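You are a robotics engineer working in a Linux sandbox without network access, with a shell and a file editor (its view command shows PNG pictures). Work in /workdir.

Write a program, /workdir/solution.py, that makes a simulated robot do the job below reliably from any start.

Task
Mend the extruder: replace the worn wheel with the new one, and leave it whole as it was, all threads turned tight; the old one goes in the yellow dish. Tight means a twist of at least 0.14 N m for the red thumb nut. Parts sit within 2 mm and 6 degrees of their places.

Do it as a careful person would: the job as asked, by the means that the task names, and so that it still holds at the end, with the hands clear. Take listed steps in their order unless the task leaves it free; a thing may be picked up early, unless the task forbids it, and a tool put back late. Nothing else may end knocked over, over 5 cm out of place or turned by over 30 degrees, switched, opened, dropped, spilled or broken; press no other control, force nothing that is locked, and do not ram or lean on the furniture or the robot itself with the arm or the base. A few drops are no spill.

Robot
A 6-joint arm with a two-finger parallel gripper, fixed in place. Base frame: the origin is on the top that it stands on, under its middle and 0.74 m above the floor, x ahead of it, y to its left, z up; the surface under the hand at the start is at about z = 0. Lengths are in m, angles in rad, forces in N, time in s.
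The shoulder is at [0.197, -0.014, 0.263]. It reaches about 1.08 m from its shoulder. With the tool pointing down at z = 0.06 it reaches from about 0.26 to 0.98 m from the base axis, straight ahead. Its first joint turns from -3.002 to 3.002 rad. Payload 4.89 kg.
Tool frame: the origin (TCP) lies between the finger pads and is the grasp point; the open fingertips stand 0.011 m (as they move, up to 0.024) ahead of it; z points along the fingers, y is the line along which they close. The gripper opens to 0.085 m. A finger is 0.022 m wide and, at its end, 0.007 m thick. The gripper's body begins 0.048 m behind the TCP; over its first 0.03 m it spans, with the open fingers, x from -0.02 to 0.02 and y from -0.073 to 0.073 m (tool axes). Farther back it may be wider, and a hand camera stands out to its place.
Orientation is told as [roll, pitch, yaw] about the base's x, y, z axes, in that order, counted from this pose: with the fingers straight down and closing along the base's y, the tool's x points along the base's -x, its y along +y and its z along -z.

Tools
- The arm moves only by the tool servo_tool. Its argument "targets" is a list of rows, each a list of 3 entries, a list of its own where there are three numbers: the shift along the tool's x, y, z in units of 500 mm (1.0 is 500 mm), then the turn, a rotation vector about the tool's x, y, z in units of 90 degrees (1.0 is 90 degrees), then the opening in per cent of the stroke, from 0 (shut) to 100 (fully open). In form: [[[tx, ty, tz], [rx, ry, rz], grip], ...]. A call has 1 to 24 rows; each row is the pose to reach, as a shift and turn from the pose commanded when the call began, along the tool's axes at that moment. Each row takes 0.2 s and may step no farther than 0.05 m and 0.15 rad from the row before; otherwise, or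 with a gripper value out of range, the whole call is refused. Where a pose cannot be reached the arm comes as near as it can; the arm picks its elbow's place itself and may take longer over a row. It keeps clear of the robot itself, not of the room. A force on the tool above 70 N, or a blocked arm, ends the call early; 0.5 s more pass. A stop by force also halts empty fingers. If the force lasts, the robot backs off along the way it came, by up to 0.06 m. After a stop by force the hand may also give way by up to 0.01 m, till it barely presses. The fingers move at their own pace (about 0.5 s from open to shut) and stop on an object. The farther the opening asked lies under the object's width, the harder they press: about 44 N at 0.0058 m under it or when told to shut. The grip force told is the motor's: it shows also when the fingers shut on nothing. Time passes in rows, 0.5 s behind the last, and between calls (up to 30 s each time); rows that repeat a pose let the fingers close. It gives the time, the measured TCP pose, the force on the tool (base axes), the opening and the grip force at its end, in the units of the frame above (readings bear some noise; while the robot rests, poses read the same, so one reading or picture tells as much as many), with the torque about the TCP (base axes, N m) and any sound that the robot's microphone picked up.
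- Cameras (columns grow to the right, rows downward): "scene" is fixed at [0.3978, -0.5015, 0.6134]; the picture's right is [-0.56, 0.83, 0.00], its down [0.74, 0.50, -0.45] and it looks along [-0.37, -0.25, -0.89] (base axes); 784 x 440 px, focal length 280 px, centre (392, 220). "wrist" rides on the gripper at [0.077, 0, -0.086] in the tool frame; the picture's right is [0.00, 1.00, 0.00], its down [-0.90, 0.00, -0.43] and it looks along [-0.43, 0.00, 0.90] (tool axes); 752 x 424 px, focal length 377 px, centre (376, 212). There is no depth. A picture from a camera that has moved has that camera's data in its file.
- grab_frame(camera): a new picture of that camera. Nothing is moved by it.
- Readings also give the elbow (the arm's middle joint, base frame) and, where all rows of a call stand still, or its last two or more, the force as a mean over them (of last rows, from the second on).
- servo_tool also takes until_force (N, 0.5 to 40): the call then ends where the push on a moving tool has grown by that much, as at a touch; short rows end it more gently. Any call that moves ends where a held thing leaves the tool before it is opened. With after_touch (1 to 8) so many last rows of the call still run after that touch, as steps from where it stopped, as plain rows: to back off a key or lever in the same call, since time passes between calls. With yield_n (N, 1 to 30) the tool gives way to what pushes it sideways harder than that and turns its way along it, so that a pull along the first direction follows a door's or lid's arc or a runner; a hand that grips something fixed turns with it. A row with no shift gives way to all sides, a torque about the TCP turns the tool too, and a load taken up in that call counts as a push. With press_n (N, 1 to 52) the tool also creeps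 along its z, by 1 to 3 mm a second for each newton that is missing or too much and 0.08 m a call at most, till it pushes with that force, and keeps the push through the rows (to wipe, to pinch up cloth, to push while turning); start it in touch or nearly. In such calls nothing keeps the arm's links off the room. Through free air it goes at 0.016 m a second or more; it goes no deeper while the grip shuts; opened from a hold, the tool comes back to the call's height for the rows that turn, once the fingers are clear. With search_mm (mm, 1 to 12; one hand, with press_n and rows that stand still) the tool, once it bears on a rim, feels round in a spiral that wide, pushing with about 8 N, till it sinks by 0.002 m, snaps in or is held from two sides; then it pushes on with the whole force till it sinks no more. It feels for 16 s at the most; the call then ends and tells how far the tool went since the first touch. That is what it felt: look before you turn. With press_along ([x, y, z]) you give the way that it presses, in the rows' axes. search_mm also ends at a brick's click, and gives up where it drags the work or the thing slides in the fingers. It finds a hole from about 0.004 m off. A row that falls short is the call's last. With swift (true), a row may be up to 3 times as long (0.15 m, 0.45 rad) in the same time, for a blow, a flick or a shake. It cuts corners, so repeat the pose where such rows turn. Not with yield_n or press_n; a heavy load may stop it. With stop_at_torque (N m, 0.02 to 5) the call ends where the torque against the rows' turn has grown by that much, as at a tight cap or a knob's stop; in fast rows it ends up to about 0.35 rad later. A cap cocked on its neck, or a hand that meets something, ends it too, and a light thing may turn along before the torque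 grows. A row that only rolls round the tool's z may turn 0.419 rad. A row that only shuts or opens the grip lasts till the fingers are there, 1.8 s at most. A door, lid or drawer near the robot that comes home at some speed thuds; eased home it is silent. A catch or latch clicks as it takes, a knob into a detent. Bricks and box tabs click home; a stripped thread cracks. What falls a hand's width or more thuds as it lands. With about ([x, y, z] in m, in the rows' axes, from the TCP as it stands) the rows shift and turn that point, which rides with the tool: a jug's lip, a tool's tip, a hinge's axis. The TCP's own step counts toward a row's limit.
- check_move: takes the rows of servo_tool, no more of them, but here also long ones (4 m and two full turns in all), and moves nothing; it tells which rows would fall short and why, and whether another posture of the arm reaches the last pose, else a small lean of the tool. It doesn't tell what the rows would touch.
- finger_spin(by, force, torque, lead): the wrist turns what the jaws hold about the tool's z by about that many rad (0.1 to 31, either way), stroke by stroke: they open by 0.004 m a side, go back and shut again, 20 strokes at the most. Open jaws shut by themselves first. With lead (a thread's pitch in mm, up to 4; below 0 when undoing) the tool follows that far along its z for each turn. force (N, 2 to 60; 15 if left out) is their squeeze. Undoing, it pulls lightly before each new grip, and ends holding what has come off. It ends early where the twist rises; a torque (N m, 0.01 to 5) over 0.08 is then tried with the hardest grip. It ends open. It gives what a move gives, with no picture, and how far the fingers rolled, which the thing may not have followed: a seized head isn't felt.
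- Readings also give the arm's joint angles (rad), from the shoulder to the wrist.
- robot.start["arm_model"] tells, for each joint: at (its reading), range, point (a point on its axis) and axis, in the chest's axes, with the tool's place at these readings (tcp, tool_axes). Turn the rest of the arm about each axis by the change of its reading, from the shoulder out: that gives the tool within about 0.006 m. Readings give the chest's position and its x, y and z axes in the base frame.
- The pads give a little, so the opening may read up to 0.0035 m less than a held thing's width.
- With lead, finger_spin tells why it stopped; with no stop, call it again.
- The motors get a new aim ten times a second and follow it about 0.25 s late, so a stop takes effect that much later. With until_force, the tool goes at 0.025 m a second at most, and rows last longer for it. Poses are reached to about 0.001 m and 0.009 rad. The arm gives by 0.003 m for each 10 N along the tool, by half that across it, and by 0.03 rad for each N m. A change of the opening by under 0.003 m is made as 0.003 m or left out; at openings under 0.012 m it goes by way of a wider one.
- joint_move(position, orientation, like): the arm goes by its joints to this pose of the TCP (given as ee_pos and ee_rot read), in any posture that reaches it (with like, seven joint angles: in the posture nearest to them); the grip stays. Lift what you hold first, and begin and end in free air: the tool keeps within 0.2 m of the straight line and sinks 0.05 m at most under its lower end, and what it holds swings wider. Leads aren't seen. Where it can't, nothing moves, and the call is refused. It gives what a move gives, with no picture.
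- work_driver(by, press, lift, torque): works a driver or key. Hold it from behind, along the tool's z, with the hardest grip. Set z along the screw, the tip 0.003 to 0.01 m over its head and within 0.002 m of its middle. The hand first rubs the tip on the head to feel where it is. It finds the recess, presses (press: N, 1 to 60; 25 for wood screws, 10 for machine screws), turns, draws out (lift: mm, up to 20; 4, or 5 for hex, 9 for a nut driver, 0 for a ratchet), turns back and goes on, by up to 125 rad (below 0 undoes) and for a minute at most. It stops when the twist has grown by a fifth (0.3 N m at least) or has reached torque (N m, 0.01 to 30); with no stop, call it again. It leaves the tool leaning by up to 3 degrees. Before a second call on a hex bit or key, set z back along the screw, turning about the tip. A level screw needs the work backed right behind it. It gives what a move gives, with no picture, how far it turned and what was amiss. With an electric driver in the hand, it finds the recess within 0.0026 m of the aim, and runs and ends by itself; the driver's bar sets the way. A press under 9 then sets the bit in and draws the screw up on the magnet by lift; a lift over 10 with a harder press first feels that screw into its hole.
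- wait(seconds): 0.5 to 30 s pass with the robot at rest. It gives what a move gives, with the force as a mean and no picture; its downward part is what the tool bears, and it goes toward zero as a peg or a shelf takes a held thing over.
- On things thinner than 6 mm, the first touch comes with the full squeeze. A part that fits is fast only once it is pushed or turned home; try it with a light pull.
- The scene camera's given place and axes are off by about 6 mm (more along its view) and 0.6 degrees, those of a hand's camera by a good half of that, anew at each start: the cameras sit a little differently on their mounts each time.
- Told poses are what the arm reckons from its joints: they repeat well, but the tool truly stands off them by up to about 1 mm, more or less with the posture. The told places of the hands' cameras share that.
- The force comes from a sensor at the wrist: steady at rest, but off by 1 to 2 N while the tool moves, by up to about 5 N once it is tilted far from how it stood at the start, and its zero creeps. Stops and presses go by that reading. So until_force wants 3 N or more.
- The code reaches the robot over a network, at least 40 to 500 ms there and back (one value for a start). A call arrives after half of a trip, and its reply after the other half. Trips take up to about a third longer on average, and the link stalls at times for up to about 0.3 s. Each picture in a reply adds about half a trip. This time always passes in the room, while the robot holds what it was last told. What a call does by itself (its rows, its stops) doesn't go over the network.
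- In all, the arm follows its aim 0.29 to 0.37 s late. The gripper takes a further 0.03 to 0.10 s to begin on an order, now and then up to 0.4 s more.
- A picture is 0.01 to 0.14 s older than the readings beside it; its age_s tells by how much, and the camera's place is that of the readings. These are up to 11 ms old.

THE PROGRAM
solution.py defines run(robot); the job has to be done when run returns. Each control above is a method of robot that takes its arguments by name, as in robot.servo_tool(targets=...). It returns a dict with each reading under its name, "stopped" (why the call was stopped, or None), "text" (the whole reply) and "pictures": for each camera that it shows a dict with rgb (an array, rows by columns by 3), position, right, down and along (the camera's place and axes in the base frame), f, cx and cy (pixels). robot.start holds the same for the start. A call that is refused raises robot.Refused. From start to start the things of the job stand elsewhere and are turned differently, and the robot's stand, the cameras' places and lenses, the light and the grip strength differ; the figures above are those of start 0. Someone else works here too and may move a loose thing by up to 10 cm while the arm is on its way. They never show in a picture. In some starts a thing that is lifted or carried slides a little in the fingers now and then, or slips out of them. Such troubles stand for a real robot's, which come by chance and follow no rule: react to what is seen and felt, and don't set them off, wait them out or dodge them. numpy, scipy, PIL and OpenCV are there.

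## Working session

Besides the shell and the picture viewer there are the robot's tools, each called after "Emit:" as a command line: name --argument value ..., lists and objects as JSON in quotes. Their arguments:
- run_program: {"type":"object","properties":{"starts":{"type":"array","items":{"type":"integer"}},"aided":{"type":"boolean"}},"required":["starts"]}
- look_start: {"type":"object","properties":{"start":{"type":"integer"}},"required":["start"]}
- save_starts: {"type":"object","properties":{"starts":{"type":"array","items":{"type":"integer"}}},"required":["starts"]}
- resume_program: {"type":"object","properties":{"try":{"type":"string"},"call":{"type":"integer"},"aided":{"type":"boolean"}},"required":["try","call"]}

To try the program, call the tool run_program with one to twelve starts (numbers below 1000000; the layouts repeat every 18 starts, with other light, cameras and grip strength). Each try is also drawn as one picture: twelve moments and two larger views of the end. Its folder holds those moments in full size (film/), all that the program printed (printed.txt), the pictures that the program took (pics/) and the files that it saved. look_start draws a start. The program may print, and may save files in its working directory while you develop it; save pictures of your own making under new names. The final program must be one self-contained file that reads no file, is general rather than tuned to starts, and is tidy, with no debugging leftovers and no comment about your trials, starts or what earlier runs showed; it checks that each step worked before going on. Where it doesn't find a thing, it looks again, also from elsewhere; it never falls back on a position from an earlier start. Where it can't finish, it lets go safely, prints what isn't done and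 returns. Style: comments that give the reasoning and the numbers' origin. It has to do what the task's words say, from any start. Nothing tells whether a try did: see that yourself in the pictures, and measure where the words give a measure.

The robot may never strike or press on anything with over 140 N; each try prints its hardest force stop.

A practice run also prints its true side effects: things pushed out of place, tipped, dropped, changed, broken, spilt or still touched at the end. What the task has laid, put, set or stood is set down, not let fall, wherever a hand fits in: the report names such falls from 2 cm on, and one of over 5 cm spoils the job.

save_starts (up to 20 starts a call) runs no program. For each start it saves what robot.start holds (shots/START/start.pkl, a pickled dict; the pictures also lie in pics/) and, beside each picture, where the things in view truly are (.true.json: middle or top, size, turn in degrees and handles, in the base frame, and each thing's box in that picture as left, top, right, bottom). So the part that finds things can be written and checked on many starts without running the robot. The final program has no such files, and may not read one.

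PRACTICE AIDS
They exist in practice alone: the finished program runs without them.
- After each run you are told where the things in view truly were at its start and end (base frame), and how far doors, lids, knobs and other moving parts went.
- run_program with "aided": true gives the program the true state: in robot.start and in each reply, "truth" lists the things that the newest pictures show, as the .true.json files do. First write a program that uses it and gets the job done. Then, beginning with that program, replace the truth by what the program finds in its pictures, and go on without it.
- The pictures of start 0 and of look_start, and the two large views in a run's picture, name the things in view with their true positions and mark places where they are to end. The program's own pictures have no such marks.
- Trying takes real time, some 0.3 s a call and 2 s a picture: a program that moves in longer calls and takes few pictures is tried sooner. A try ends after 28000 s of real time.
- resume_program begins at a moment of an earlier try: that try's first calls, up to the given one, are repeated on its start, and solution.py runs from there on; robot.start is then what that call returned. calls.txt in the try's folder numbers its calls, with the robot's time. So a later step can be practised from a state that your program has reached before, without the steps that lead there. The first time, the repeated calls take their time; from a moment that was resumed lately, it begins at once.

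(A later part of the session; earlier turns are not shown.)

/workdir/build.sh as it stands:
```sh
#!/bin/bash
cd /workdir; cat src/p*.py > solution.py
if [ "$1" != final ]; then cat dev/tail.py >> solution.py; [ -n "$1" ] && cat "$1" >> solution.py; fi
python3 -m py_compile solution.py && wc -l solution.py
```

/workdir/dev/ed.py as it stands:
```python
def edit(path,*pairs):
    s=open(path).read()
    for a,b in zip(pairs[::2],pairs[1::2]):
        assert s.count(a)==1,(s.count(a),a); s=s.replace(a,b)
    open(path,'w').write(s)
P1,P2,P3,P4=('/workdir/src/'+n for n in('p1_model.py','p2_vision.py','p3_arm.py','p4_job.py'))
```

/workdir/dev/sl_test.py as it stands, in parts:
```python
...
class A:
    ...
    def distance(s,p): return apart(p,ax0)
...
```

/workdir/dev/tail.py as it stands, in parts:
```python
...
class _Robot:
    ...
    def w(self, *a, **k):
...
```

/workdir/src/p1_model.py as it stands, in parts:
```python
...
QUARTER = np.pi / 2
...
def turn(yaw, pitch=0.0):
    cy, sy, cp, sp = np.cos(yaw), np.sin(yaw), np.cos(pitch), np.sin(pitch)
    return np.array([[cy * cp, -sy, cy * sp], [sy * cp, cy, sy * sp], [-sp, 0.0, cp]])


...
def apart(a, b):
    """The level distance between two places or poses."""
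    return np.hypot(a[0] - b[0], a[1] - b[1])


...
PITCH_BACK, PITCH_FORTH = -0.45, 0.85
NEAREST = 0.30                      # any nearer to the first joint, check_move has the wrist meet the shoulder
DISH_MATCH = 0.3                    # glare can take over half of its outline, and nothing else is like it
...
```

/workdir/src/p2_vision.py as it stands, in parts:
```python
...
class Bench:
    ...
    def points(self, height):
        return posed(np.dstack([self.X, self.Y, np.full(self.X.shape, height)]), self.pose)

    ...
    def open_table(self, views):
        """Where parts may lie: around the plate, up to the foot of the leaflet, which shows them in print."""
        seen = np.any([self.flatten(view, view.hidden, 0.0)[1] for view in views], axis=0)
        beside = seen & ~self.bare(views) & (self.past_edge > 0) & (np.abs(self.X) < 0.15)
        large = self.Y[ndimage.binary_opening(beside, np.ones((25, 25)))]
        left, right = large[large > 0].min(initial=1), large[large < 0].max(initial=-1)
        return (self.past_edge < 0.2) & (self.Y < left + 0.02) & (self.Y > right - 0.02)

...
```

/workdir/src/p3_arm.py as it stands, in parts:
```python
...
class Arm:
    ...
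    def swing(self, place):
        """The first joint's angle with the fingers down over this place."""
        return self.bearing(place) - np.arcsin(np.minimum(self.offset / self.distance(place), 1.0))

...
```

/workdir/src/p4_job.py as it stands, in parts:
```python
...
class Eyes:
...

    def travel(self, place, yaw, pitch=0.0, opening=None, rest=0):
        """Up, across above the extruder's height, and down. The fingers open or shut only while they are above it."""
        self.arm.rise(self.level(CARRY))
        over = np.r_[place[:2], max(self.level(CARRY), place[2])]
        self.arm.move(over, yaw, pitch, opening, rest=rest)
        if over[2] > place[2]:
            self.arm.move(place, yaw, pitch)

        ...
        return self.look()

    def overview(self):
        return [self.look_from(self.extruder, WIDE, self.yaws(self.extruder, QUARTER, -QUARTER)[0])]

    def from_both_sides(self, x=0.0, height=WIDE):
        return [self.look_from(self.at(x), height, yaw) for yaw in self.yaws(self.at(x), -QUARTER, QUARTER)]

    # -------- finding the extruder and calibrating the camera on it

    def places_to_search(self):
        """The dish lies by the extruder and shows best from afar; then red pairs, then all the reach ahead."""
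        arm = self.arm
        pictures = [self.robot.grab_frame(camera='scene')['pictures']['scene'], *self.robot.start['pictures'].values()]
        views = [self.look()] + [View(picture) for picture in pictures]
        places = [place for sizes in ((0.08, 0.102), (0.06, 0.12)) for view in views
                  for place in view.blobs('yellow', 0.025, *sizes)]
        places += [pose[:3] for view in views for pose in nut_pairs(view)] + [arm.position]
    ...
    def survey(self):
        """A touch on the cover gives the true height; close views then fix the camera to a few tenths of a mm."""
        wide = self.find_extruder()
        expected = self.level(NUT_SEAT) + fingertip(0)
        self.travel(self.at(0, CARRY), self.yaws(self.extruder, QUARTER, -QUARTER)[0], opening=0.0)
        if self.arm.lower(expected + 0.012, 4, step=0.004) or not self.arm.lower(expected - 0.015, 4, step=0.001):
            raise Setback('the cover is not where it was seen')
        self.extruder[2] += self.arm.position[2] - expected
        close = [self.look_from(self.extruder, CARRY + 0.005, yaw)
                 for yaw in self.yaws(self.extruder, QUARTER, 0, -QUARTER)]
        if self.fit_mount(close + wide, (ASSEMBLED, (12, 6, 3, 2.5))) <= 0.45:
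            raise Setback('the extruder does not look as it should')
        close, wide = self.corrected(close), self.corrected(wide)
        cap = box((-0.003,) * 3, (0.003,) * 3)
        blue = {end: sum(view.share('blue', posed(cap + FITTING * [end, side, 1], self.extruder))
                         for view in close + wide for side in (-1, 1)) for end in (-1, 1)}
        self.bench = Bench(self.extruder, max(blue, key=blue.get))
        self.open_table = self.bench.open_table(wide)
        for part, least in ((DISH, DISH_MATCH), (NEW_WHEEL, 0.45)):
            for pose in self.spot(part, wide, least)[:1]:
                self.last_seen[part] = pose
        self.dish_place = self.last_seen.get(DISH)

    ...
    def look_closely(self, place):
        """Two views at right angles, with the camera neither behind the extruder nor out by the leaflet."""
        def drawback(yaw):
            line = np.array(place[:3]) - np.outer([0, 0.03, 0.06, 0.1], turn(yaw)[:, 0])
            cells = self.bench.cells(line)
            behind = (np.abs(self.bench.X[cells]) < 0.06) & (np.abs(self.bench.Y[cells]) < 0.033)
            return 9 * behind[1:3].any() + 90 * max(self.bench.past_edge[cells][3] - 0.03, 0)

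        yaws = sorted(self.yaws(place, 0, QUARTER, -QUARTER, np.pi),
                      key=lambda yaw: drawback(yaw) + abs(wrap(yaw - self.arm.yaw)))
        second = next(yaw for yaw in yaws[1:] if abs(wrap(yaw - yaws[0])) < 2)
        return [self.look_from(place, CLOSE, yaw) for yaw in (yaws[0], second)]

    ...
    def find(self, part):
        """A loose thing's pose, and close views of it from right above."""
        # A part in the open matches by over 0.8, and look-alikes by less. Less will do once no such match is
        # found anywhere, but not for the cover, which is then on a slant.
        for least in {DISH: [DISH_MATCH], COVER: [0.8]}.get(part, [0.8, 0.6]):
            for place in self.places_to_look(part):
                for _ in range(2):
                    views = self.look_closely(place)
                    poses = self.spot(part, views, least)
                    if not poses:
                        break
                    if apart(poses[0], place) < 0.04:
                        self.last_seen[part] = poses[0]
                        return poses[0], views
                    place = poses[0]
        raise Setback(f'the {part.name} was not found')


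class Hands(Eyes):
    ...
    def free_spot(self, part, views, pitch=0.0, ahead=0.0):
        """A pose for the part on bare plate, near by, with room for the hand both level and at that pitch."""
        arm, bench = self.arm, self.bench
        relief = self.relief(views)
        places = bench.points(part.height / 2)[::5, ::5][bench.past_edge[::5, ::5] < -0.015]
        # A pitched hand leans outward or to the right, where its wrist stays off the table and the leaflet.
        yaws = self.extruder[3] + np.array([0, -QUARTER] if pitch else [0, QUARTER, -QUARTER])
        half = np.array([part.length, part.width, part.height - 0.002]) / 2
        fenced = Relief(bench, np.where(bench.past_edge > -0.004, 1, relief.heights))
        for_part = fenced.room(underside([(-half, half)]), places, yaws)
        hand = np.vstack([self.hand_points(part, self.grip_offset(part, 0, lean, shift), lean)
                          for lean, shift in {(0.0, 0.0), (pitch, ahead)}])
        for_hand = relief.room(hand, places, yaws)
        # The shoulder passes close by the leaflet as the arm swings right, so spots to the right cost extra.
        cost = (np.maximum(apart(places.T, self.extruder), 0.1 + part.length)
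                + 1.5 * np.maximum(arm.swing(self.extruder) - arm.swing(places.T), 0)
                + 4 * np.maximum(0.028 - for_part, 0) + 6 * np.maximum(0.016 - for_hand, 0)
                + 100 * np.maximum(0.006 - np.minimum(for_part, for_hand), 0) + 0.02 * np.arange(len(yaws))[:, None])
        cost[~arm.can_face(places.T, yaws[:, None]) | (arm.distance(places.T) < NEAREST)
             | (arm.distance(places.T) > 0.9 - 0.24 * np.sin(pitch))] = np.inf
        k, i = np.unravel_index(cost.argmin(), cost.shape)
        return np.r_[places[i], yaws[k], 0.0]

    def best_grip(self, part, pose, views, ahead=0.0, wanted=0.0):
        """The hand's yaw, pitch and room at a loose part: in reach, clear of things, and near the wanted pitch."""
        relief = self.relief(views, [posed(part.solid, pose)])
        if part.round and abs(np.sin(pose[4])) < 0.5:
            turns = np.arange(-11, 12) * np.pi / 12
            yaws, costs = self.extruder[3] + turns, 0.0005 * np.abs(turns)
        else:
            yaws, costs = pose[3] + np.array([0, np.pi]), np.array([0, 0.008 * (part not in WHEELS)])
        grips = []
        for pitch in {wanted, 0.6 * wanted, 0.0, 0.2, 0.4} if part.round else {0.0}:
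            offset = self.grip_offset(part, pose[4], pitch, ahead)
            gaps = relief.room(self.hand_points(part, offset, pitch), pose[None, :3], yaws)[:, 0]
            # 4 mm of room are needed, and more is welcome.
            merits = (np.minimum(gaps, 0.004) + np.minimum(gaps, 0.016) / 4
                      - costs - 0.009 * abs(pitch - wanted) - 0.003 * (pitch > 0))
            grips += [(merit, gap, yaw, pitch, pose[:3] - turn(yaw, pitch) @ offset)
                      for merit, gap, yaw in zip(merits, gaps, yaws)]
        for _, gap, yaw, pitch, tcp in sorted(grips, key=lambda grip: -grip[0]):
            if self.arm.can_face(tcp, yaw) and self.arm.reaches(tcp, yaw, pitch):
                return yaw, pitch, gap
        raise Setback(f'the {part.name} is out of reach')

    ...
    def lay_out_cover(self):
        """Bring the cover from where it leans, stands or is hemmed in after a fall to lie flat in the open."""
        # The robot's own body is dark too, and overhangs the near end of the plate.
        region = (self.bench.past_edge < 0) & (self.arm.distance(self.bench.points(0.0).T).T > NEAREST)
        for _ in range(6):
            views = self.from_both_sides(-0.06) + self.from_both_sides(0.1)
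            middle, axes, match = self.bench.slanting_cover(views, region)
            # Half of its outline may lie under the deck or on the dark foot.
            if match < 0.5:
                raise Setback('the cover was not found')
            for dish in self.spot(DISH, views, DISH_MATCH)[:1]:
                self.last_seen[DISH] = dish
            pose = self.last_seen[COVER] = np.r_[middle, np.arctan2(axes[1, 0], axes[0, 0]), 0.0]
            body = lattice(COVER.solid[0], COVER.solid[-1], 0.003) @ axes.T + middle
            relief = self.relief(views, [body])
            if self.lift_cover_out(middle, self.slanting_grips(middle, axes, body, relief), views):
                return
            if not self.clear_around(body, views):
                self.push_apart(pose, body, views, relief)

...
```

```bash
cd /workdir && grep leant runs/036_start59/log.txt | sed 's/ F (.*w 0/ w 0/' | cut -c1-170;  grep -n "best_grip (" runs/036_start59/log.txt | head -3; python3 - <<'E'
from PIL import Image
import glob,json,numpy as np
for s in list(range(36))+[50,55,57,64,68]:
    for f in glob.glob(f'/workdir/shots/{s}/pics/*.true.json'):
        for t in json.load(open(f))['things']:
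            if 'leaflet' in t['name']:
                a=np.radians(t['yaw']); c=np.array(t['centre'][:2])-[.06,0]; e=min((c+k*.21*np.array([np.cos(a),np.sin(a)]) for k in(-1,1)),key=np.linalg.norm)
                if np.linalg.norm(e)<0.24: print(s,'layout',s%18,'ridge end r %.3f angle %.0f'%(np.linalg.norm(e),np.degrees(np.arctan2(e[1],e[0]))),t['centre'],t['yaw'])
fs=sorted(glob.glob('/workdir/runs/036_start59/film/*'))
out=Image.new('RGB',(1280,400))
for k,j in enumerate((7,8)): out.paste(Image.open(fs[j]).convert('RGB'),(k*640,0))
out.save('/workdir/dev/t64.png')
E
```

```text
     #131 servo {'until_force': 5} t 576.8000 (0.2540, -0.2110, 0.0361) (0.0000, -0.0020, 0.0020) w 0.0297 the forearm leant on something, up to 24 N | hardest press of b
     #132 servo  t 578.0000 (0.2541, -0.2113, 0.0362) (-0.0020, -0.0030, -0.0070) w 0.0168 the forearm leant on something, up to 22 N | hardest press of base, trunk or ar
  #134 servo  t 580.8000 (0.2534, -0.2094, 0.1457) (0.0000, -0.0020, -0.0070) w 0.0168 the upper arm leant on something, up to 20 N | hardest press of base, trunk or arm 
278:  < best_grip (-0.0044, 0.0000, 0.0197)
360:  < best_grip (0.0051, 0.0000, 0.0502)
427:  < best_grip (-0.7937, 0.0000, 0.0189)
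2 layout 2 ridge end r 0.176 angle 52 [0.317, 0.287, 0.133] 45.0
2 layout 2 ridge end r 0.176 angle 52 [0.317, 0.287, 0.133] 45.0
5 layout 5 ridge end r 0.109 angle -18 [0.372, -0.012, 0.133] 6.0
5 layout 5 ridge end r 0.109 angle -18 [0.372, -0.012, 0.133] 6.0
10 layout 10 ridge end r 0.157 angle 44 [0.308, 0.27, 0.133] 50.0
10 layout 10 ridge end r 0.157 angle 44 [0.308, 0.27, 0.133] 50.0
15 layout 15 ridge end r 0.232 angle 60 [0.331, 0.343, 0.133] 43.0
15 layout 15 ridge end r 0.232 angle 60 [0.331, 0.343, 0.133] 43.0
16 layout 16 ridge end r 0.234 angle 68 [0.272, 0.387, 0.133] 54.0
16 layout 16 ridge end r 0.234 angle 68 [0.272, 0.387, 0.133] 54.0
17 layout 17 ridge end r 0.201 angle 55 [0.335, 0.301, 0.133] 40.0
17 layout 17 ridge end r 0.201 angle 55 [0.335, 0.301, 0.133] 40.0
19 layout 1 ridge end r 0.197 angle 95 [0.202, 0.334, 0.133] 41.0
19 layout 1 ridge end r 0.197 angle 95 [0.202, 0.334, 0.133] 41.0
20 layout 2 ridge end r 0.176 angle 52 [0.317, 0.287, 0.133] 45.0
20 layout 2 ridge end r 0.176 angle 52 [0.317, 0.287, 0.133] 45.0
21 layout 3 ridge end r 0.233 angle 56 [0.313, 0.364, 0.133] 54.0
21 layout 3 ridge end r 0.233 angle 56 [0.313, 0.364, 0.133] 54.0
23 layout 5 ridge end r 0.109 angle -18 [0.372, -0.012, 0.133] 6.0
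23 layout 5 ridge end r 0.109 angle -18 [0.372, -0.012, 0.133] 6.0
28 layout 10 ridge end r 0.157 angle 44 [0.308, 0.27, 0.133] 50.0
28 layout 10 ridge end r 0.157 angle 44 [0.308, 0.27, 0.133] 50.0
35 layout 17 ridge end r 0.201 angle 55 [0.335, 0.301, 0.133] 40.0
35 layout 17 ridge end r 0.201 angle 55 [0.335, 0.301, 0.133] 40.0
64 layout 10 ridge end r 0.157 angle 44 [0.308, 0.27, 0.133] 50.0
64 layout 10 ridge end r 0.157 angle 44 [0.308, 0.27, 0.133] 50.0
```

View /workdir/dev/t64.png

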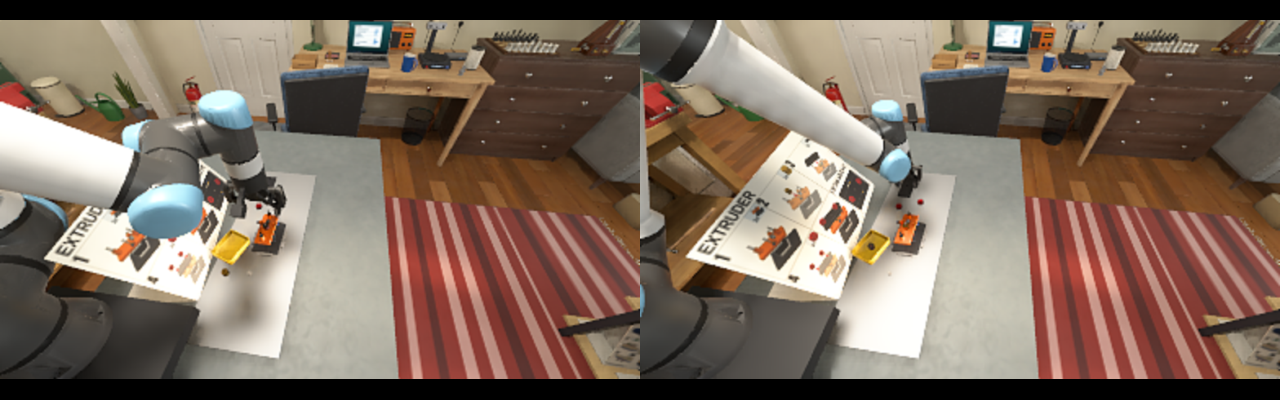

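```bash
cd /workdir && python3 - <<'E'
import glob,re,pickle,numpy as np,os
sw=lambda p: np.arctan2(p[1],p[0]-.06)-np.arcsin(min(.1/np.hypot(p[0]-.06,p[1]),1))
seen={}
for r in sorted(glob.glob('runs/036_*')+glob.glob('runs/046_*')+glob.glob('runs/026_*')):
    if not os.path.exists(r+'/state.pk'): continue
    S=pickle.load(open(r+'/state.pk','rb')); s=int(r.split('start')[1])
    st=next((S[n] for n in sorted(S) if 'new wheel' in S[n]['last_seen'] and 'dish' in S[n]['last_seen']),None)
    if st is None: continue
    e=st['extruder']; c,n=np.cos(e[3]),np.sin(e[3]); end=e[:2]+[-.25*c-.28*n,-.25*n+.28*c]
    lo=9; on=False; first=9
    for l in open(r+'/log.txt'):
        on|='< find_extruder' in l
        m=re.search(r'#(\d+) (servo|finge).* t \S+ \(([^)]*)\) \(([^)]*)\)',l)
        if m and on: lo=min(lo,sw(eval(m[3])))
        elif m: first=min(first,sw(eval(m[3])))
    seen.setdefault(s%18,['end r %.2f wheel %+.2f (r %.2f) dish %+.2f |'%(np.hypot(end[0]-.06,end[1]),sw(st['last_seen']['new wheel'])-sw(e),np.hypot(st['last_seen']['new wheel'][0]-.06,st['last_seen']['new wheel'][1]),sw(st['last_seen']['dish'])-sw(e))]).append('%d: %+.2f/%+.2f'%(s,first-sw(e),lo-sw(e)))
for k in sorted(seen): print(k,*seen[k])
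E
```

```text
0 end r 0.53 wheel +0.26 (r 0.43) dish -0.00 | 36: -0.54/-0.06 54: -0.07/-0.01
1 end r 0.19 wheel -0.07 (r 0.29) dish +0.20 | 55: -0.28/-0.34 73: -0.68/-0.07
2 end r 0.15 wheel +0.15 (r 0.44) dish +0.22 | 38: +0.00/-0.06 56: -0.00/-0.06
3 end r 0.12 wheel +0.19 (r 0.48) dish +0.17 | 3: -0.54/-0.08 57: -0.28/-0.29 75: -0.13/-0.08
4 end r 0.53 wheel +0.20 (r 0.41) dish -0.00 | 40: -0.03/-0.01 58: -0.03/-0.01
5 end r 0.08 wheel -0.20 (r 0.29) dish +0.05 | 41: -0.00/-0.22 59: +0.01/-0.22
6 end r 0.53 wheel +0.26 (r 0.41) dish +0.05 | 42: -0.17/-0.02 60: -0.26/-0.02
7 end r 0.53 wheel +0.22 (r 0.45) dish +0.02 | 43: -0.60/-0.02 61: -0.61/-0.01
8 end r 0.20 wheel +0.25 (r 0.66) dish +0.19 | 44: +0.01/-0.11 62: -0.75/-0.05
9 end r 0.21 wheel -0.32 (r 0.33) dish +0.18 | 63: -0.00/-0.34
10 end r 0.15 wheel +0.29 (r 0.62) dish +0.22 | 46: +0.00/-0.06 64: -0.01/-0.77
11 end r 0.20 wheel +0.05 (r 0.37) dish +0.19 | 47: -0.00/-0.05 65: +0.01/-0.06
12 end r 0.16 wheel +0.10 (r 0.52) dish +0.21 | 66: -0.00/-0.06 84: -0.00/-0.06
13 end r 0.20 wheel -0.03 (r 0.39) dish +0.19 | 49: +0.00/-0.05 67: -0.09/-0.05
14 end r 0.21 wheel -0.01 (r 0.32) dish +0.18 | 50: -0.01/-0.12 68: -0.57/-0.12
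15 end r 0.15 wheel -0.31 (r 0.28) dish +0.21 | 51: +0.00/-0.32 69: -0.47/-0.32
16 end r 0.19 wheel +0.06 (r 0.32) dish +0.20 | 52: -0.58/-0.06
17 end r 0.20 wheel +0.13 (r 0.40) dish +0.19 | 53: +0.01/-0.05 71: -0.00/-0.12
```

```bash
cd /workdir && cat > /tmp/e.py <<'E'
exec(open('/workdir/dev/ed.py').read())
edit(P1,"""NEAREST = 0.30 ""","""WRIST = 0.24                        # from the TCP up to the wrist's middle
NEAREST = 0.30 """)
edit(P4,"""    def travel(self, place, yaw, pitch=0.0, opening=None, rest=0):
""",'''    def overswing(self, place, allowed=0.1):
        """How much farther right than for the extruder the arm swings to bring its wrist over a place.

        The leaflet stands along the plate's left side. If the base does too, the shoulder may meet it,
        and then pushes it on by about 15 mm for each 0.1 rad.
        """
        beside = (self.arm.axis - self.extruder[:3]) @ turn(self.extruder[3])[:, 1] > 0
        return beside * np.maximum(self.arm.swing(self.extruder) - self.arm.swing(place) - allowed, 0)

    def travel(self, place, yaw, pitch=0.0, opening=None, rest=0):
''',
"""        self.open_table = self.bench.open_table(wide)
""","""        self.open_table = self.bench.open_table(wide) & self.off_the_base(NEAREST - 0.06)
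""",
"""    # -------- finding the extruder and calibrating the camera on it
""",'''    def off_the_base(self, distance):
        """The bench's cells that far from the first joint. The robot's own foot is as dark as the cover."""
        return self.arm.distance(self.bench.points(0.0).T).T > distance

    # -------- finding the extruder and calibrating the camera on it
''',
"""        # The robot's own body is dark too, and overhangs the near end of the plate.
        region = (self.bench.past_edge < 0) & (self.arm.distance(self.bench.points(0.0).T).T > NEAREST)
""","""        region = (self.bench.past_edge < 0) & self.off_the_base(NEAREST)
""",
"""        yaws = sorted(self.yaws(place, 0, QUARTER, -QUARTER, np.pi),
""","""        # From up to 5 cm farther along the plate the view is as good, and the arm swings less.
        place = place[:3] + min(0.4 * self.overswing(place), 0.05) * turn(self.extruder[3])[:, 0]
        yaws = sorted(self.yaws(place, 0, QUARTER, -QUARTER, np.pi),
""",
"line = np.array(place[:3]) - np.outer","line = place - np.outer",
"""        # The shoulder passes close by the leaflet as the arm swings right, so spots to the right cost extra.
        cost = (np.maximum(apart(places.T, self.extruder), 0.1 + part.length)
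                + 1.5 * np.maximum(arm.swing(self.extruder) - arm.swing(places.T), 0)
""","""        cost = (np.maximum(apart(places.T, self.extruder), 0.1 + part.length) + 1.5 * self.overswing(places.T, 0)
""",
"0.9 - 0.24 * np.sin(pitch)","0.9 - WRIST * np.sin(pitch)",
"""            # 4 mm of room are needed, and more is welcome.
            merits = (np.minimum(gaps, 0.004) + np.minimum(gaps, 0.016) / 4
""","""            wrists = pose[:2, None] + WRIST * np.sin(pitch) * np.array([np.cos(yaws), np.sin(yaws)])
            # 4 mm of room are needed, and more is welcome. Leaning may also keep the shoulder off the leaflet.
            merits = (np.minimum(gaps, 0.004) + np.minimum(gaps, 0.016) / 4
                      - np.minimum(0.08 * self.overswing(wrists), 0.012) * part.round
""",
'''"""A loose thing's pose, and close views of it from right above."""''','''"""A loose thing's pose, and close views of it from above."""''')
E
python3 /tmp/e.py; grep -n "gaps = relief.room(self.hand_points(part, offset" -B6 -A14 src/p4_job.py
```

```text
333-            yaws, costs = self.extruder[3] + turns, 0.0005 * np.abs(turns)
334-        else:
335-            yaws, costs = pose[3] + np.array([0, np.pi]), np.array([0, 0.008 * (part not in WHEELS)])
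336-        grips = []
337-        for pitch in {wanted, 0.6 * wanted, 0.0, 0.2, 0.4} if part.round else {0.0}:
338-            offset = self.grip_offset(part, pose[4], pitch, ahead)
339:            gaps = relief.room(self.hand_points(part, offset, pitch), pose[None, :3], yaws)[:, 0]
340-            wrists = pose[:2, None] + WRIST * np.sin(pitch) * np.array([np.cos(yaws), np.sin(yaws)])
341-            # 4 mm of room are needed, and more is welcome. Leaning may also keep the shoulder off the leaflet.
342-            merits = (np.minimum(gaps, 0.004) + np.minimum(gaps, 0.016) / 4
343-                      - np.minimum(0.08 * self.overswing(wrists), 0.012) * part.round
344-                      - costs - 0.009 * abs(pitch - wanted) - 0.003 * (pitch > 0))
345-            grips += [(merit, gap, yaw, pitch, pose[:3] - turn(yaw, pitch) @ offset)
346-                      for merit, gap, yaw in zip(merits, gaps, yaws)]
347-        for _, gap, yaw, pitch, tcp in sorted(grips, key=lambda grip: -grip[0]):
348-            if self.arm.can_face(tcp, yaw) and self.arm.reaches(tcp, yaw, pitch):
349-                return yaw, pitch, gap
350-        raise Setback(f'the {part.name} is out of reach')
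351-
352-    def grasp_at(self, part, tcp, yaw, pitch, opening, depth):
353-        """Come down around a part, by that depth from its top, and shut the fingers on it."""
```

```bash
cd /workdir && sed -i 's/np.minimum(0.08 \* self.overswing(wrists), 0.012) \* part.round/np.minimum(0.08 * self.overswing(wrists), 0.012)/' src/p4_job.py && ./build.sh && awk 'length>120' src/*.py
```

```text
1636 solution.py
```

Emit:
run_program --starts '[59,63,69,68,64]' --aided true

```text
start 59: the program ran to its end; ended at 1164 s after 293 calls; force stops 0; side effects: none; picture: runs/049_start59/film.png
truly, at the start (base frame, m): new wheel middle [0.261, -0.21, 0.017], turned -12.0 degrees; extruder cover middle [0.39, -0.3, 0.087], turned 0.0 degrees; red thumb nut middle [0.352, -0.3, 0.098], turned 0.0 degrees; red thumb nut middle [0.428, -0.3, 0.098], turned 0.0 degrees; feed scrap top [0.338, -0.197, 0.013], turned 161.0 degrees; extruder leaflet middle [0.372, -0.012, 0.133], turned 6.0 degrees; extruder middle [0.39, -0.3, 0.056], turned 0.0 degrees; yellow dish middle [0.338, -0.197, 0.02], turned 161.0 degrees; repair jig plate middle [0.39, -0.285, 0.01], turned 0.0 degrees
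truly, at the end (base frame, m): extruder cover middle [0.391, -0.301, 0.087], turned -1.0 degrees; red thumb nut middle [0.353, -0.301, 0.098], turned 117.0 degrees; red thumb nut middle [0.429, -0.301, 0.098], turned -22.0 degrees; worn wheel middle [0.339, -0.197, 0.021], turned 0.0 degrees; feed scrap top [0.338, -0.197, 0.013], turned 161.0 degrees; extruder leaflet middle [0.382, -0.04, 0.133], turned 8.0 degrees
Done: the new wheel is in, the cover is on, both nuts are tight and the worn wheel is in the dish.

start 63: the program ran to its end; ended at 1208 s after 302 calls; force stops 0; side effects: none; picture: runs/049_start63/film.png
truly, at the start (base frame, m): new wheel middle [0.385, 0.045, 0.017], turned 18.0 degrees; extruder cover middle [0.523, 0.17, 0.087], turned 45.0 degrees; red thumb nut middle [0.496, 0.143, 0.098], turned 45.0 degrees; red thumb nut middle [0.55, 0.197, 0.098], turned 45.0 degrees; feed scrap top [0.612, 0.294, 0.013], turned 45.0 degrees; extruder leaflet middle [0.303, 0.361, 0.133], turned 39.0 degrees; extruder middle [0.523, 0.17, 0.056], turned 45.0 degrees; repair jig plate middle [0.513, 0.18, 0.01], turned 45.0 degrees; yellow dish middle [0.612, 0.294, 0.02], turned 45.0 degrees
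truly, at the end (base frame, m): worn wheel middle [0.611, 0.293, 0.021], turned 44.0 degrees; feed scrap top [0.612, 0.294, 0.013], turned 45.0 degrees; extruder leaflet middle [0.303, 0.361, 0.133], turned 39.0 degrees
Setback: a part slipped out of the fingers.
Done: the new wheel is in, the cover is on, both nuts are tight and the worn wheel is in the dish.

start 69: the program ran to its end; ended at 1227 s after 302 calls; force stops 0; side effects: none; picture: runs/049_start69/film.png
truly, at the start (base frame, m): new wheel middle [0.339, 0.016, 0.017], turned -21.0 degrees; extruder cover middle [0.523, 0.099, 0.087], turned 45.0 degrees; red thumb nut middle [0.496, 0.072, 0.098], turned 45.0 degrees; red thumb nut middle [0.55, 0.126, 0.098], turned 45.0 degrees; feed scrap top [0.596, 0.211, 0.013], turned -125.0 degrees; extruder leaflet middle [0.332, 0.343, 0.133], turned 43.0 degrees; yellow dish middle [0.596, 0.211, 0.02], turned -125.0 degrees; extruder middle [0.523, 0.099, 0.056], turned 45.0 degrees; repair jig plate middle [0.513, 0.11, 0.01], turned 45.0 degrees
truly, at the end (base frame, m): extruder cover middle [0.524, 0.099, 0.087], turned 44.0 degrees; red thumb nut middle [0.496, 0.073, 0.098], turned 18.0 degrees; red thumb nut middle [0.551, 0.126, 0.098], turned 19.0 degrees; worn wheel middle [0.595, 0.211, 0.021], turned 46.0 degrees; feed scrap top [0.596, 0.211, 0.013], turned -125.0 degrees; extruder leaflet middle [0.332, 0.343, 0.133], turned 43.0 degrees
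Done: the new wheel is in, the cover is on, both nuts are tight and the worn wheel is in the dish.

start 68: the program ran to its end; ended at 1156 s after 263 calls; force stops 0; side effects: none; picture: runs/049_start68/film.png
truly, at the start (base frame, m): new wheel middle [0.347, 0.141, 0.017], turned -1.0 degrees; extruder cover middle [0.523, 0.17, 0.087], turned 45.0 degrees; red thumb nut middle [0.496, 0.143, 0.098], turned 45.0 degrees; red thumb nut middle [0.55, 0.197, 0.098], turned 45.0 degrees; feed scrap top [0.612, 0.294, 0.013], turned 45.0 degrees; extruder middle [0.523, 0.17, 0.056], turned 45.0 degrees; repair jig plate middle [0.513, 0.18, 0.01], turned 45.0 degrees
truly, at the end (base frame, m): extruder cover middle [0.523, 0.17, 0.087], turned 44.0 degrees; red thumb nut middle [0.496, 0.143, 0.098], turned 23.0 degrees; red thumb nut middle [0.55, 0.197, 0.098], turned 43.0 degrees; worn wheel middle [0.612, 0.293, 0.021], turned 42.0 degrees; feed scrap top [0.612, 0.294, 0.013], turned 45.0 degrees; extruder leaflet middle [0.377, 0.438, 0.133], turned 49.0 degrees
Done: the new wheel is in, the cover is on, both nuts are tight and the worn wheel is in the dish.

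start 64: the program ran to its end; ended at 1174 s after 268 calls; force stops 0; side effects: none; picture: runs/049_start64/film.png
truly, at the start (base frame, m): new wheel middle [0.52, 0.209, 0.017], turned -135.0 degrees; extruder cover middle [0.523, 0.099, 0.087], turned 45.0 degrees; red thumb nut middle [0.496, 0.072, 0.098], turned 45.0 degrees; red thumb nut middle [0.55, 0.126, 0.098], turned 45.0 degrees; feed scrap top [0.612, 0.223, 0.013], turned 45.0 degrees; yellow dish middle [0.612, 0.223, 0.02], turned 45.0 degrees; extruder middle [0.523, 0.099, 0.056], turned 45.0 degrees; extruder leaflet middle [0.308, 0.27, 0.133], turned 50.0 degrees; repair jig plate middle [0.513, 0.11, 0.01], turned 45.0 degrees
truly, at the end (base frame, m): extruder cover middle [0.524, 0.098, 0.087], turned 45.0 degrees; red thumb nut middle [0.497, 0.072, 0.098], turned 16.0 degrees; red thumb nut middle [0.55, 0.126, 0.098], turned 2.0 degrees; worn wheel middle [0.612, 0.223, 0.021], turned 44.0 degrees; feed scrap top [0.612, 0.223, 0.013], turned 45.0 degrees; extruder leaflet middle [0.336, 0.28, 0.133], turned 51.0 degrees
Done: the new wheel is in, the cover is on, both nuts are tight and the worn wheel is in the dish.
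```

```bash
cd /workdir; for s in 59 63 69 68 64; do echo "== $s"; python3 - runs/049_start$s/log.txt <<'E'
import sys,re,numpy as np
seg=[]
for l in open(sys.argv[1]):
    m=re.search(r'#(\d+) (servo|finge).* t \S+ \(([^)]*)\) \(([^)]*)\)',l)
    if m:
        p=np.array(eval(m[3])); o=eval(m[4]); w=p[:2]+.24*np.sin(o[1])*np.array([np.cos(o[2]),np.sin(o[2])]); d=np.hypot(w[0]-.06,w[1]); sw=np.arctan2(w[1],w[0]-.06)-np.arcsin(.1/d)
        seg.append((sw,'#%s r%.2f z%.2f sw%.2f'%(m[1],d,p[2],sw)))
        if 'leant' in l: print('   LEANT',seg[-1][1],re.search(r'the \w+ ?\w* leant[^|]*',l)[0])
    elif 'LEAFLET' in l: print('  ',min(seg)[1] if seg else '','=>',l.split('LEAFLET')[1].strip())
    elif ' look' in l: seg=[]
    elif '< best_grip' in l and ', 0.0000, ' not in l: print('  ',l.strip())
E
done
```

```text
== 59
   #1 r0.50 z0.42 sw-0.55 => (0.3720, -0.0120, 0.1330)
   #4 r0.42 z0.42 sw-0.84 => (0.3690, -0.0260, 0.1330)
   #16 r0.44 z0.31 sw-0.98 => (0.3690, -0.0340, 0.1340)
   #31 r0.45 z0.15 sw-0.96 => (0.3710, -0.0330, 0.1330)
   #63 r0.42 z0.12 sw-1.05 => (0.3730, -0.0340, 0.1330)
   #105 r0.44 z0.09 sw-0.98 => (0.3750, -0.0360, 0.1340)
   LEANT #113 r0.34 z0.04 sw-0.93 the upper arm leant on something, up to 4 N STOP touch

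   #124 r0.33 z0.16 sw-1.01 => (0.3770, -0.0410, 0.1360)
   < best_grip (0.5190, 0.2000, 0.0141)
   #129 r0.43 z0.29 sw-0.97 => (0.3770, -0.0370, 0.1330)
   < best_grip (-0.0046, 0.2000, 0.0100)
   #136 r0.33 z0.15 sw-1.01 => (0.3800, -0.0430, 0.1360)
   #142 r0.33 z0.15 sw-1.01 => (0.3800, -0.0390, 0.1330)
   #220 r0.42 z0.15 sw-1.04 => (0.3820, -0.0440, 0.1360)
   #223 r0.42 z0.13 sw-1.04 => (0.3810, -0.0390, 0.1330)
== 63
   #1 r0.43 z0.42 sw0.63 => (0.3030, 0.3610, 0.1330)
   < best_grip (1.0482, 0.4000, 0.0528)
   < best_grip (1.0482, 0.4000, 0.0539)
== 69
   #1 r0.53 z0.42 sw0.35 => (0.3320, 0.3430, 0.1330)
   < best_grip (0.7854, 0.4000, 0.0546)
   < best_grip (0.7854, 0.4000, 0.0546)
== 68
   #4 r0.54 z0.42 sw-0.04 => (0.3770, 0.4380, 0.1330)
== 64
   #1 r0.61 z0.42 sw0.31 => (0.3080, 0.2700, 0.1330)
   #12 r0.56 z0.31 sw0.12 => (0.3100, 0.2700, 0.1330)
   #14 r0.52 z0.31 sw0.06 => (0.3170, 0.2720, 0.1330)
   #16 r0.47 z0.31 sw-0.01 => (0.3270, 0.2790, 0.1330)
   LEANT #50 r0.60 z0.04 sw0.06 the upper arm leant on something, up to 5 N STOP touch

   #54 r0.47 z0.31 sw-0.00 => (0.3300, 0.2800, 0.1330)
   #68 r0.45 z0.15 sw-0.07 => (0.3360, 0.2800, 0.1330)
```

```bash
cd /workdir && rm -rf old/src_v6 && cp -r src old/src_v6 && ./build.sh
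```

```text
1636 solution.py
```

Emit:
run_program --starts '[101,102,103,104,105,106,107,109,110,111,113,118]'

```text
start 101: the program ran to its end; ended at 1205 s after 291 calls; force stops 0; side effects: none; picture: runs/050_start101/film.png
truly, at the start (base frame, m): new wheel middle [0.4, 0.141, 0.017], turned 160.0 degrees; extruder cover middle [0.559, 0.134, 0.087], turned 45.0 degrees; red thumb nut middle [0.532, 0.108, 0.098], turned 45.0 degrees; red thumb nut middle [0.585, 0.161, 0.098], turned 45.0 degrees; feed scrap top [0.647, 0.258, 0.013], turned 45.0 degrees; extruder middle [0.559, 0.134, 0.056], turned 45.0 degrees
truly, at the end (base frame, m): extruder cover middle [0.559, 0.135, 0.087], turned 45.0 degrees; red thumb nut middle [0.532, 0.107, 0.098], turned 15.0 degrees; red thumb nut middle [0.585, 0.162, 0.098], turned 23.0 degrees; worn wheel middle [0.647, 0.257, 0.021], turned 44.0 degrees; feed scrap top [0.647, 0.258, 0.013], turned 45.0 degrees; extruder leaflet middle [0.414, 0.38, 0.133], turned 42.0 degrees
Setback: a part slipped out of the fingers.
Done: the new wheel is in, the cover is on, both nuts are tight and the worn wheel is in the dish.

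start 102: the program ran to its end; ended at 1193 s after 282 calls; force stops 0; side effects: none; picture: runs/050_start102/film.png
truly, at the start (base frame, m): new wheel middle [0.544, 0.191, 0.017], turned -109.0 degrees; extruder cover middle [0.488, 0.134, 0.087], turned 45.0 degrees; red thumb nut middle [0.461, 0.108, 0.098], turned 45.0 degrees; red thumb nut middle [0.515, 0.161, 0.098], turned 45.0 degrees; feed scrap top [0.576, 0.258, 0.013], turned 45.0 degrees; extruder leaflet middle [0.28, 0.312, 0.133], turned 44.0 degrees; extruder middle [0.488, 0.134, 0.056], turned 45.0 degrees; repair jig plate middle [0.477, 0.145, 0.01], turned 45.0 degrees; yellow dish middle [0.576, 0.258, 0.02], turned 45.0 degrees
truly, at the end (base frame, m): extruder cover middle [0.488, 0.135, 0.087], turned 46.0 degrees; red thumb nut middle [0.461, 0.108, 0.098], turned -47.0 degrees; red thumb nut middle [0.514, 0.162, 0.098], turned -86.0 degrees; worn wheel middle [0.576, 0.259, 0.021], turned 45.0 degrees; feed scrap top [0.576, 0.258, 0.013], turned 45.0 degrees; extruder leaflet middle [0.291, 0.319, 0.133], turned 44.0 degrees
Setback: something is in the way of the fingers at the new wheel.
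Done: the new wheel is in, the cover is on, both nuts are tight and the worn wheel is in the dish.

start 103: the program ran to its end; ended at 1189 s after 268 calls; force stops 0; side effects: none; picture: runs/050_start103/film.png
truly, at the start (base frame, m): new wheel middle [0.432, 0.114, 0.017], turned -84.0 degrees; extruder cover middle [0.559, 0.134, 0.087], turned 45.0 degrees; red thumb nut middle [0.532, 0.108, 0.098], turned 45.0 degrees; red thumb nut middle [0.585, 0.161, 0.098], turned 45.0 degrees; feed scrap top [0.647, 0.258, 0.013], turned 45.0 degrees
truly, at the end (base frame, m): extruder cover middle [0.559, 0.135, 0.087], turned 44.0 degrees; red thumb nut middle [0.531, 0.108, 0.098], turned 23.0 degrees; red thumb nut middle [0.586, 0.161, 0.098], turned -92.0 degrees; worn wheel middle [0.648, 0.259, 0.021], turned 45.0 degrees; feed scrap top [0.647, 0.258, 0.013], turned 45.0 degrees; extruder leaflet middle [0.42, 0.367, 0.133], turned 48.0 degrees
Done: the new wheel is in, the cover is on, both nuts are tight and the worn wheel is in the dish.

start 104: the program ran to its end; ended at 1158 s after 276 calls; force stops 0; side effects: none; picture: runs/050_start104/film.png
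truly, at the start (base frame, m): new wheel middle [0.347, 0.141, 0.017], turned -1.0 degrees; extruder cover middle [0.523, 0.17, 0.087], turned 45.0 degrees; red thumb nut middle [0.496, 0.143, 0.098], turned 45.0 degrees; red thumb nut middle [0.55, 0.197, 0.098], turned 45.0 degrees; feed scrap top [0.612, 0.294, 0.013], turned 45.0 degrees; extruder middle [0.523, 0.17, 0.056], turned 45.0 degrees; repair jig plate middle [0.513, 0.18, 0.01], turned 45.0 degrees; yellow dish middle [0.612, 0.294, 0.02], turned 45.0 degrees; extruder leaflet middle [0.377, 0.438, 0.133], turned 49.0 degrees
truly, at the end (base frame, m): extruder cover middle [0.524, 0.169, 0.087], turned 44.0 degrees; red thumb nut middle [0.496, 0.144, 0.098], turned 15.0 degrees; red thumb nut middle [0.551, 0.197, 0.098], turned 20.0 degrees; worn wheel middle [0.611, 0.293, 0.021], turned 45.0 degrees; feed scrap top [0.612, 0.294, 0.013], turned 45.0 degrees; extruder leaflet middle [0.377, 0.438, 0.133], turned 49.0 degrees
Done: the new wheel is in, the cover is on, both nuts are tight and the worn wheel is in the dish.

start 105: the program ran to its end; ended at 1268 s after 327 calls; force stops 0; side effects: none; picture: runs/050_start105/film.png
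truly, at the start (base frame, m): new wheel middle [0.339, 0.016, 0.017], turned -21.0 degrees; extruder cover middle [0.523, 0.099, 0.087], turned 45.0 degrees; red thumb nut middle [0.496, 0.072, 0.098], turned 45.0 degrees; red thumb nut middle [0.55, 0.126, 0.098], turned 45.0 degrees; feed scrap top [0.596, 0.211, 0.013], turned -125.0 degrees; extruder middle [0.523, 0.099, 0.056], turned 45.0 degrees
truly, at the end (base frame, m): extruder cover middle [0.524, 0.099, 0.087], turned 44.0 degrees; red thumb nut middle [0.496, 0.072, 0.098], turned 18.0 degrees; red thumb nut middle [0.551, 0.125, 0.098], turned 12.0 degrees; worn wheel middle [0.596, 0.211, 0.021], turned 45.0 degrees; feed scrap top [0.596, 0.211, 0.013], turned -125.0 degrees; extruder leaflet middle [0.332, 0.343, 0.133], turned 43.0 degrees
Setback: a part slipped out of the fingers.
Done: the new wheel is in, the cover is on, both nuts are tight and the worn wheel is in the dish.

start 106: the program ran to its end; ended at 1186 s after 281 calls; force stops 0; side effects: none; picture: runs/050_start106/film.png
truly, at the start (base frame, m): new wheel middle [0.329, 0.168, 0.017], turned 47.0 degrees; extruder cover middle [0.453, 0.17, 0.087], turned 45.0 degrees; red thumb nut middle [0.426, 0.143, 0.098], turned 45.0 degrees; red thumb nut middle [0.479, 0.197, 0.098], turned 45.0 degrees; worn wheel middle [0.453, 0.17, 0.073], turned 45.0 degrees; feed scrap top [0.541, 0.294, 0.013], turned 45.0 degrees; extruder leaflet middle [0.272, 0.387, 0.133], turned 54.0 degrees; yellow dish middle [0.541, 0.294, 0.02], turned 45.0 degrees; extruder middle [0.453, 0.17, 0.056], turned 45.0 degrees
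truly, at the end (base frame, m): extruder cover middle [0.452, 0.171, 0.087], turned 45.0 degrees; red thumb nut middle [0.425, 0.144, 0.098], turned -6.0 degrees; red thumb nut middle [0.479, 0.197, 0.098], turned 24.0 degrees; worn wheel middle [0.541, 0.294, 0.021], turned 47.0 degrees; feed scrap top [0.541, 0.294, 0.013], turned 45.0 degrees; extruder leaflet middle [0.272, 0.387, 0.133], turned 54.0 degrees
Done: the new wheel is in, the cover is on, both nuts are tight and the worn wheel is in the dish.

start 107: the program ran to its end; ended at 1244 s after 290 calls; force stops 0; side effects: none; picture: runs/050_start107/film.png
truly, at the start (base frame, m): new wheel middle [0.421, 0.17, 0.017], turned 143.0 degrees; extruder cover middle [0.559, 0.134, 0.087], turned 45.0 degrees; red thumb nut middle [0.532, 0.107, 0.098], turned 45.0 degrees; red thumb nut middle [0.585, 0.161, 0.098], turned 45.0 degrees; feed scrap top [0.647, 0.258, 0.013], turned 45.0 degrees; extruder leaflet middle [0.335, 0.301, 0.133], turned 40.0 degrees; extruder middle [0.559, 0.134, 0.056], turned 45.0 degrees; repair jig plate middle [0.548, 0.145, 0.01], turned 45.0 degrees; yellow dish middle [0.647, 0.258, 0.02], turned 45.0 degrees
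truly, at the end (base frame, m): extruder cover middle [0.559, 0.135, 0.087], turned 45.0 degrees; red thumb nut middle [0.532, 0.108, 0.098], turned 87.0 degrees; red thumb nut middle [0.586, 0.161, 0.098], turned -93.0 degrees; worn wheel middle [0.647, 0.258, 0.021], turned 43.0 degrees; feed scrap top [0.647, 0.258, 0.013], turned 45.0 degrees; extruder leaflet middle [0.335, 0.301, 0.133], turned 40.0 degrees
Setback: the fingers missed the new wheel.
Done: the new wheel is in, the cover is on, both nuts are tight and the worn wheel is in the dish.

start 109: the program ran to its end; ended at 1177 s after 278 calls; force stops 0; side effects: none; picture: runs/050_start109/film.png
truly, at the start (base frame, m): new wheel middle [0.322, 0.127, 0.017], turned 165.0 degrees; extruder cover middle [0.453, 0.17, 0.087], turned 45.0 degrees; red thumb nut middle [0.426, 0.143, 0.098], turned 45.0 degrees; red thumb nut middle [0.479, 0.197, 0.098], turned 45.0 degrees; feed scrap top [0.541, 0.294, 0.013], turned 45.0 degrees; extruder middle [0.453, 0.17, 0.056], turned 45.0 degrees; repair jig plate middle [0.442, 0.18, 0.01], turned 45.0 degrees; yellow dish middle [0.541, 0.294, 0.02], turned 45.0 degrees
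truly, at the end (base frame, m): extruder cover middle [0.453, 0.169, 0.087], turned 45.0 degrees; red thumb nut middle [0.426, 0.143, 0.098], turned 38.0 degrees; red thumb nut middle [0.48, 0.196, 0.098], turned -81.0 degrees; worn wheel middle [0.541, 0.294, 0.021], turned 45.0 degrees; feed scrap top [0.541, 0.294, 0.013], turned 45.0 degrees; extruder leaflet middle [0.202, 0.334, 0.133], turned 41.0 degrees
Done: the new wheel is in, the cover is on, both nuts are tight and the worn wheel is in the dish.

start 110: the program ran to its end; ended at 1390 s after 354 calls; force stops 0; side effects: none; picture: runs/050_start110/film.png
truly, at the start (base frame, m): new wheel middle [0.464, 0.163, 0.017], turned -125.0 degrees; extruder cover middle [0.523, 0.099, 0.087], turned 45.0 degrees; red thumb nut middle [0.496, 0.072, 0.098], turned 45.0 degrees; red thumb nut middle [0.55, 0.126, 0.098], turned 45.0 degrees; feed scrap top [0.612, 0.223, 0.013], turned 45.0 degrees; yellow dish middle [0.612, 0.223, 0.02], turned 45.0 degrees; extruder middle [0.523, 0.099, 0.056], turned 45.0 degrees; extruder leaflet middle [0.317, 0.287, 0.133], turned 45.0 degrees; repair jig plate middle [0.513, 0.11, 0.01], turned 45.0 degrees
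truly, at the end (base frame, m): extruder cover middle [0.525, 0.099, 0.087], turned 45.0 degrees; red thumb nut middle [0.497, 0.072, 0.098], turned 97.0 degrees; red thumb nut middle [0.551, 0.126, 0.098], turned -87.0 degrees; worn wheel middle [0.612, 0.222, 0.021], turned 45.0 degrees; feed scrap top [0.612, 0.223, 0.013], turned 45.0 degrees; extruder leaflet middle [0.34, 0.296, 0.133], turned 46.0 degrees
Setback: a part slipped out of the fingers.
Setback: the fingers missed the near thumb nut.
Done: the new wheel is in, the cover is on, both nuts are tight and the worn wheel is in the dish.

start 111: the program ran to its end; ended at 1201 s after 274 calls; force stops 0; side effects: none; picture: runs/050_start111/film.png
truly, at the start (base frame, m): new wheel middle [0.502, 0.188, 0.017], turned 73.0 degrees; extruder cover middle [0.453, 0.099, 0.087], turned 45.0 degrees; red thumb nut middle [0.426, 0.072, 0.098], turned 45.0 degrees; red thumb nut middle [0.479, 0.126, 0.098], turned 45.0 degrees; feed scrap top [0.365, 0.151, 0.013], turned -44.0 degrees; extruder middle [0.453, 0.099, 0.056], turned 45.0 degrees; repair jig plate middle [0.442, 0.11, 0.01], turned 45.0 degrees; yellow dish middle [0.365, 0.151, 0.02], turned -44.0 degrees
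truly, at the end (base frame, m): extruder cover middle [0.454, 0.098, 0.087], turned 45.0 degrees; red thumb nut middle [0.426, 0.072, 0.098], turned 61.0 degrees; red thumb nut middle [0.48, 0.125, 0.098], turned 22.0 degrees; worn wheel middle [0.365, 0.152, 0.021], turned 45.0 degrees; feed scrap top [0.365, 0.151, 0.013], turned -44.0 degrees; extruder leaflet middle [0.313, 0.364, 0.133], turned 54.0 degrees
Done: the new wheel is in, the cover is on, both nuts are tight and the worn wheel is in the dish.

start 113: the program ran to its end; ended at 1182 s after 291 calls; force stops 0; side effects: none; picture: runs/050_start113/film.png
truly, at the start (base frame, m): new wheel middle [0.261, -0.21, 0.017], turned -12.0 degrees; extruder cover middle [0.39, -0.3, 0.087], turned 0.0 degrees; red thumb nut middle [0.352, -0.3, 0.098], turned 0.0 degrees; red thumb nut middle [0.428, -0.3, 0.098], turned 0.0 degrees; feed scrap top [0.338, -0.197, 0.013], turned 161.0 degrees; extruder leaflet middle [0.372, -0.012, 0.133], turned 6.0 degrees
truly, at the end (base frame, m): extruder cover middle [0.391, -0.301, 0.087], turned 0.0 degrees; red thumb nut middle [0.353, -0.301, 0.098], turned 109.0 degrees; red thumb nut middle [0.429, -0.3, 0.098], turned -26.0 degrees; worn wheel middle [0.338, -0.198, 0.021], turned 2.0 degrees; feed scrap top [0.338, -0.197, 0.013], turned 161.0 degrees; extruder leaflet middle [0.383, -0.04, 0.133], turned 8.0 degrees
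Done: the new wheel is in, the cover is on, both nuts are tight and the worn wheel is in the dish.

start 118: the program ran to its end; ended at 1394 s after 386 calls; force stops 0; side effects: none; picture: runs/050_start118/film.png
truly, at the start (base frame, m): new wheel middle [0.52, 0.209, 0.017], turned -135.0 degrees; extruder cover middle [0.523, 0.099, 0.087], turned 45.0 degrees; red thumb nut middle [0.496, 0.072, 0.098], turned 45.0 degrees; red thumb nut middle [0.55, 0.126, 0.098], turned 45.0 degrees; feed scrap top [0.612, 0.223, 0.013], turned 45.0 degrees; yellow dish middle [0.612, 0.223, 0.02], turned 45.0 degrees; extruder middle [0.523, 0.099, 0.056], turned 45.0 degrees; extruder leaflet middle [0.308, 0.27, 0.133], turned 50.0 degrees; repair jig plate middle [0.513, 0.11, 0.01], turned 45.0 degrees
truly, at the end (base frame, m): extruder cover middle [0.524, 0.098, 0.087], turned 45.0 degrees; red thumb nut middle [0.497, 0.072, 0.098], turned 91.0 degrees; red thumb nut middle [0.551, 0.126, 0.098], turned 10.0 degrees; worn wheel middle [0.614, 0.223, 0.021], turned 43.0 degrees; feed scrap top [0.613, 0.223, 0.013], turned 45.0 degrees; extruder leaflet middle [0.344, 0.282, 0.133], turned 52.0 degrees
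Setback: a part slipped out of the fingers.
Setback: a part slipped out of the fingers.
Done: the new wheel is in, the cover is on, both nuts are tight and the worn wheel is in the dish.
```

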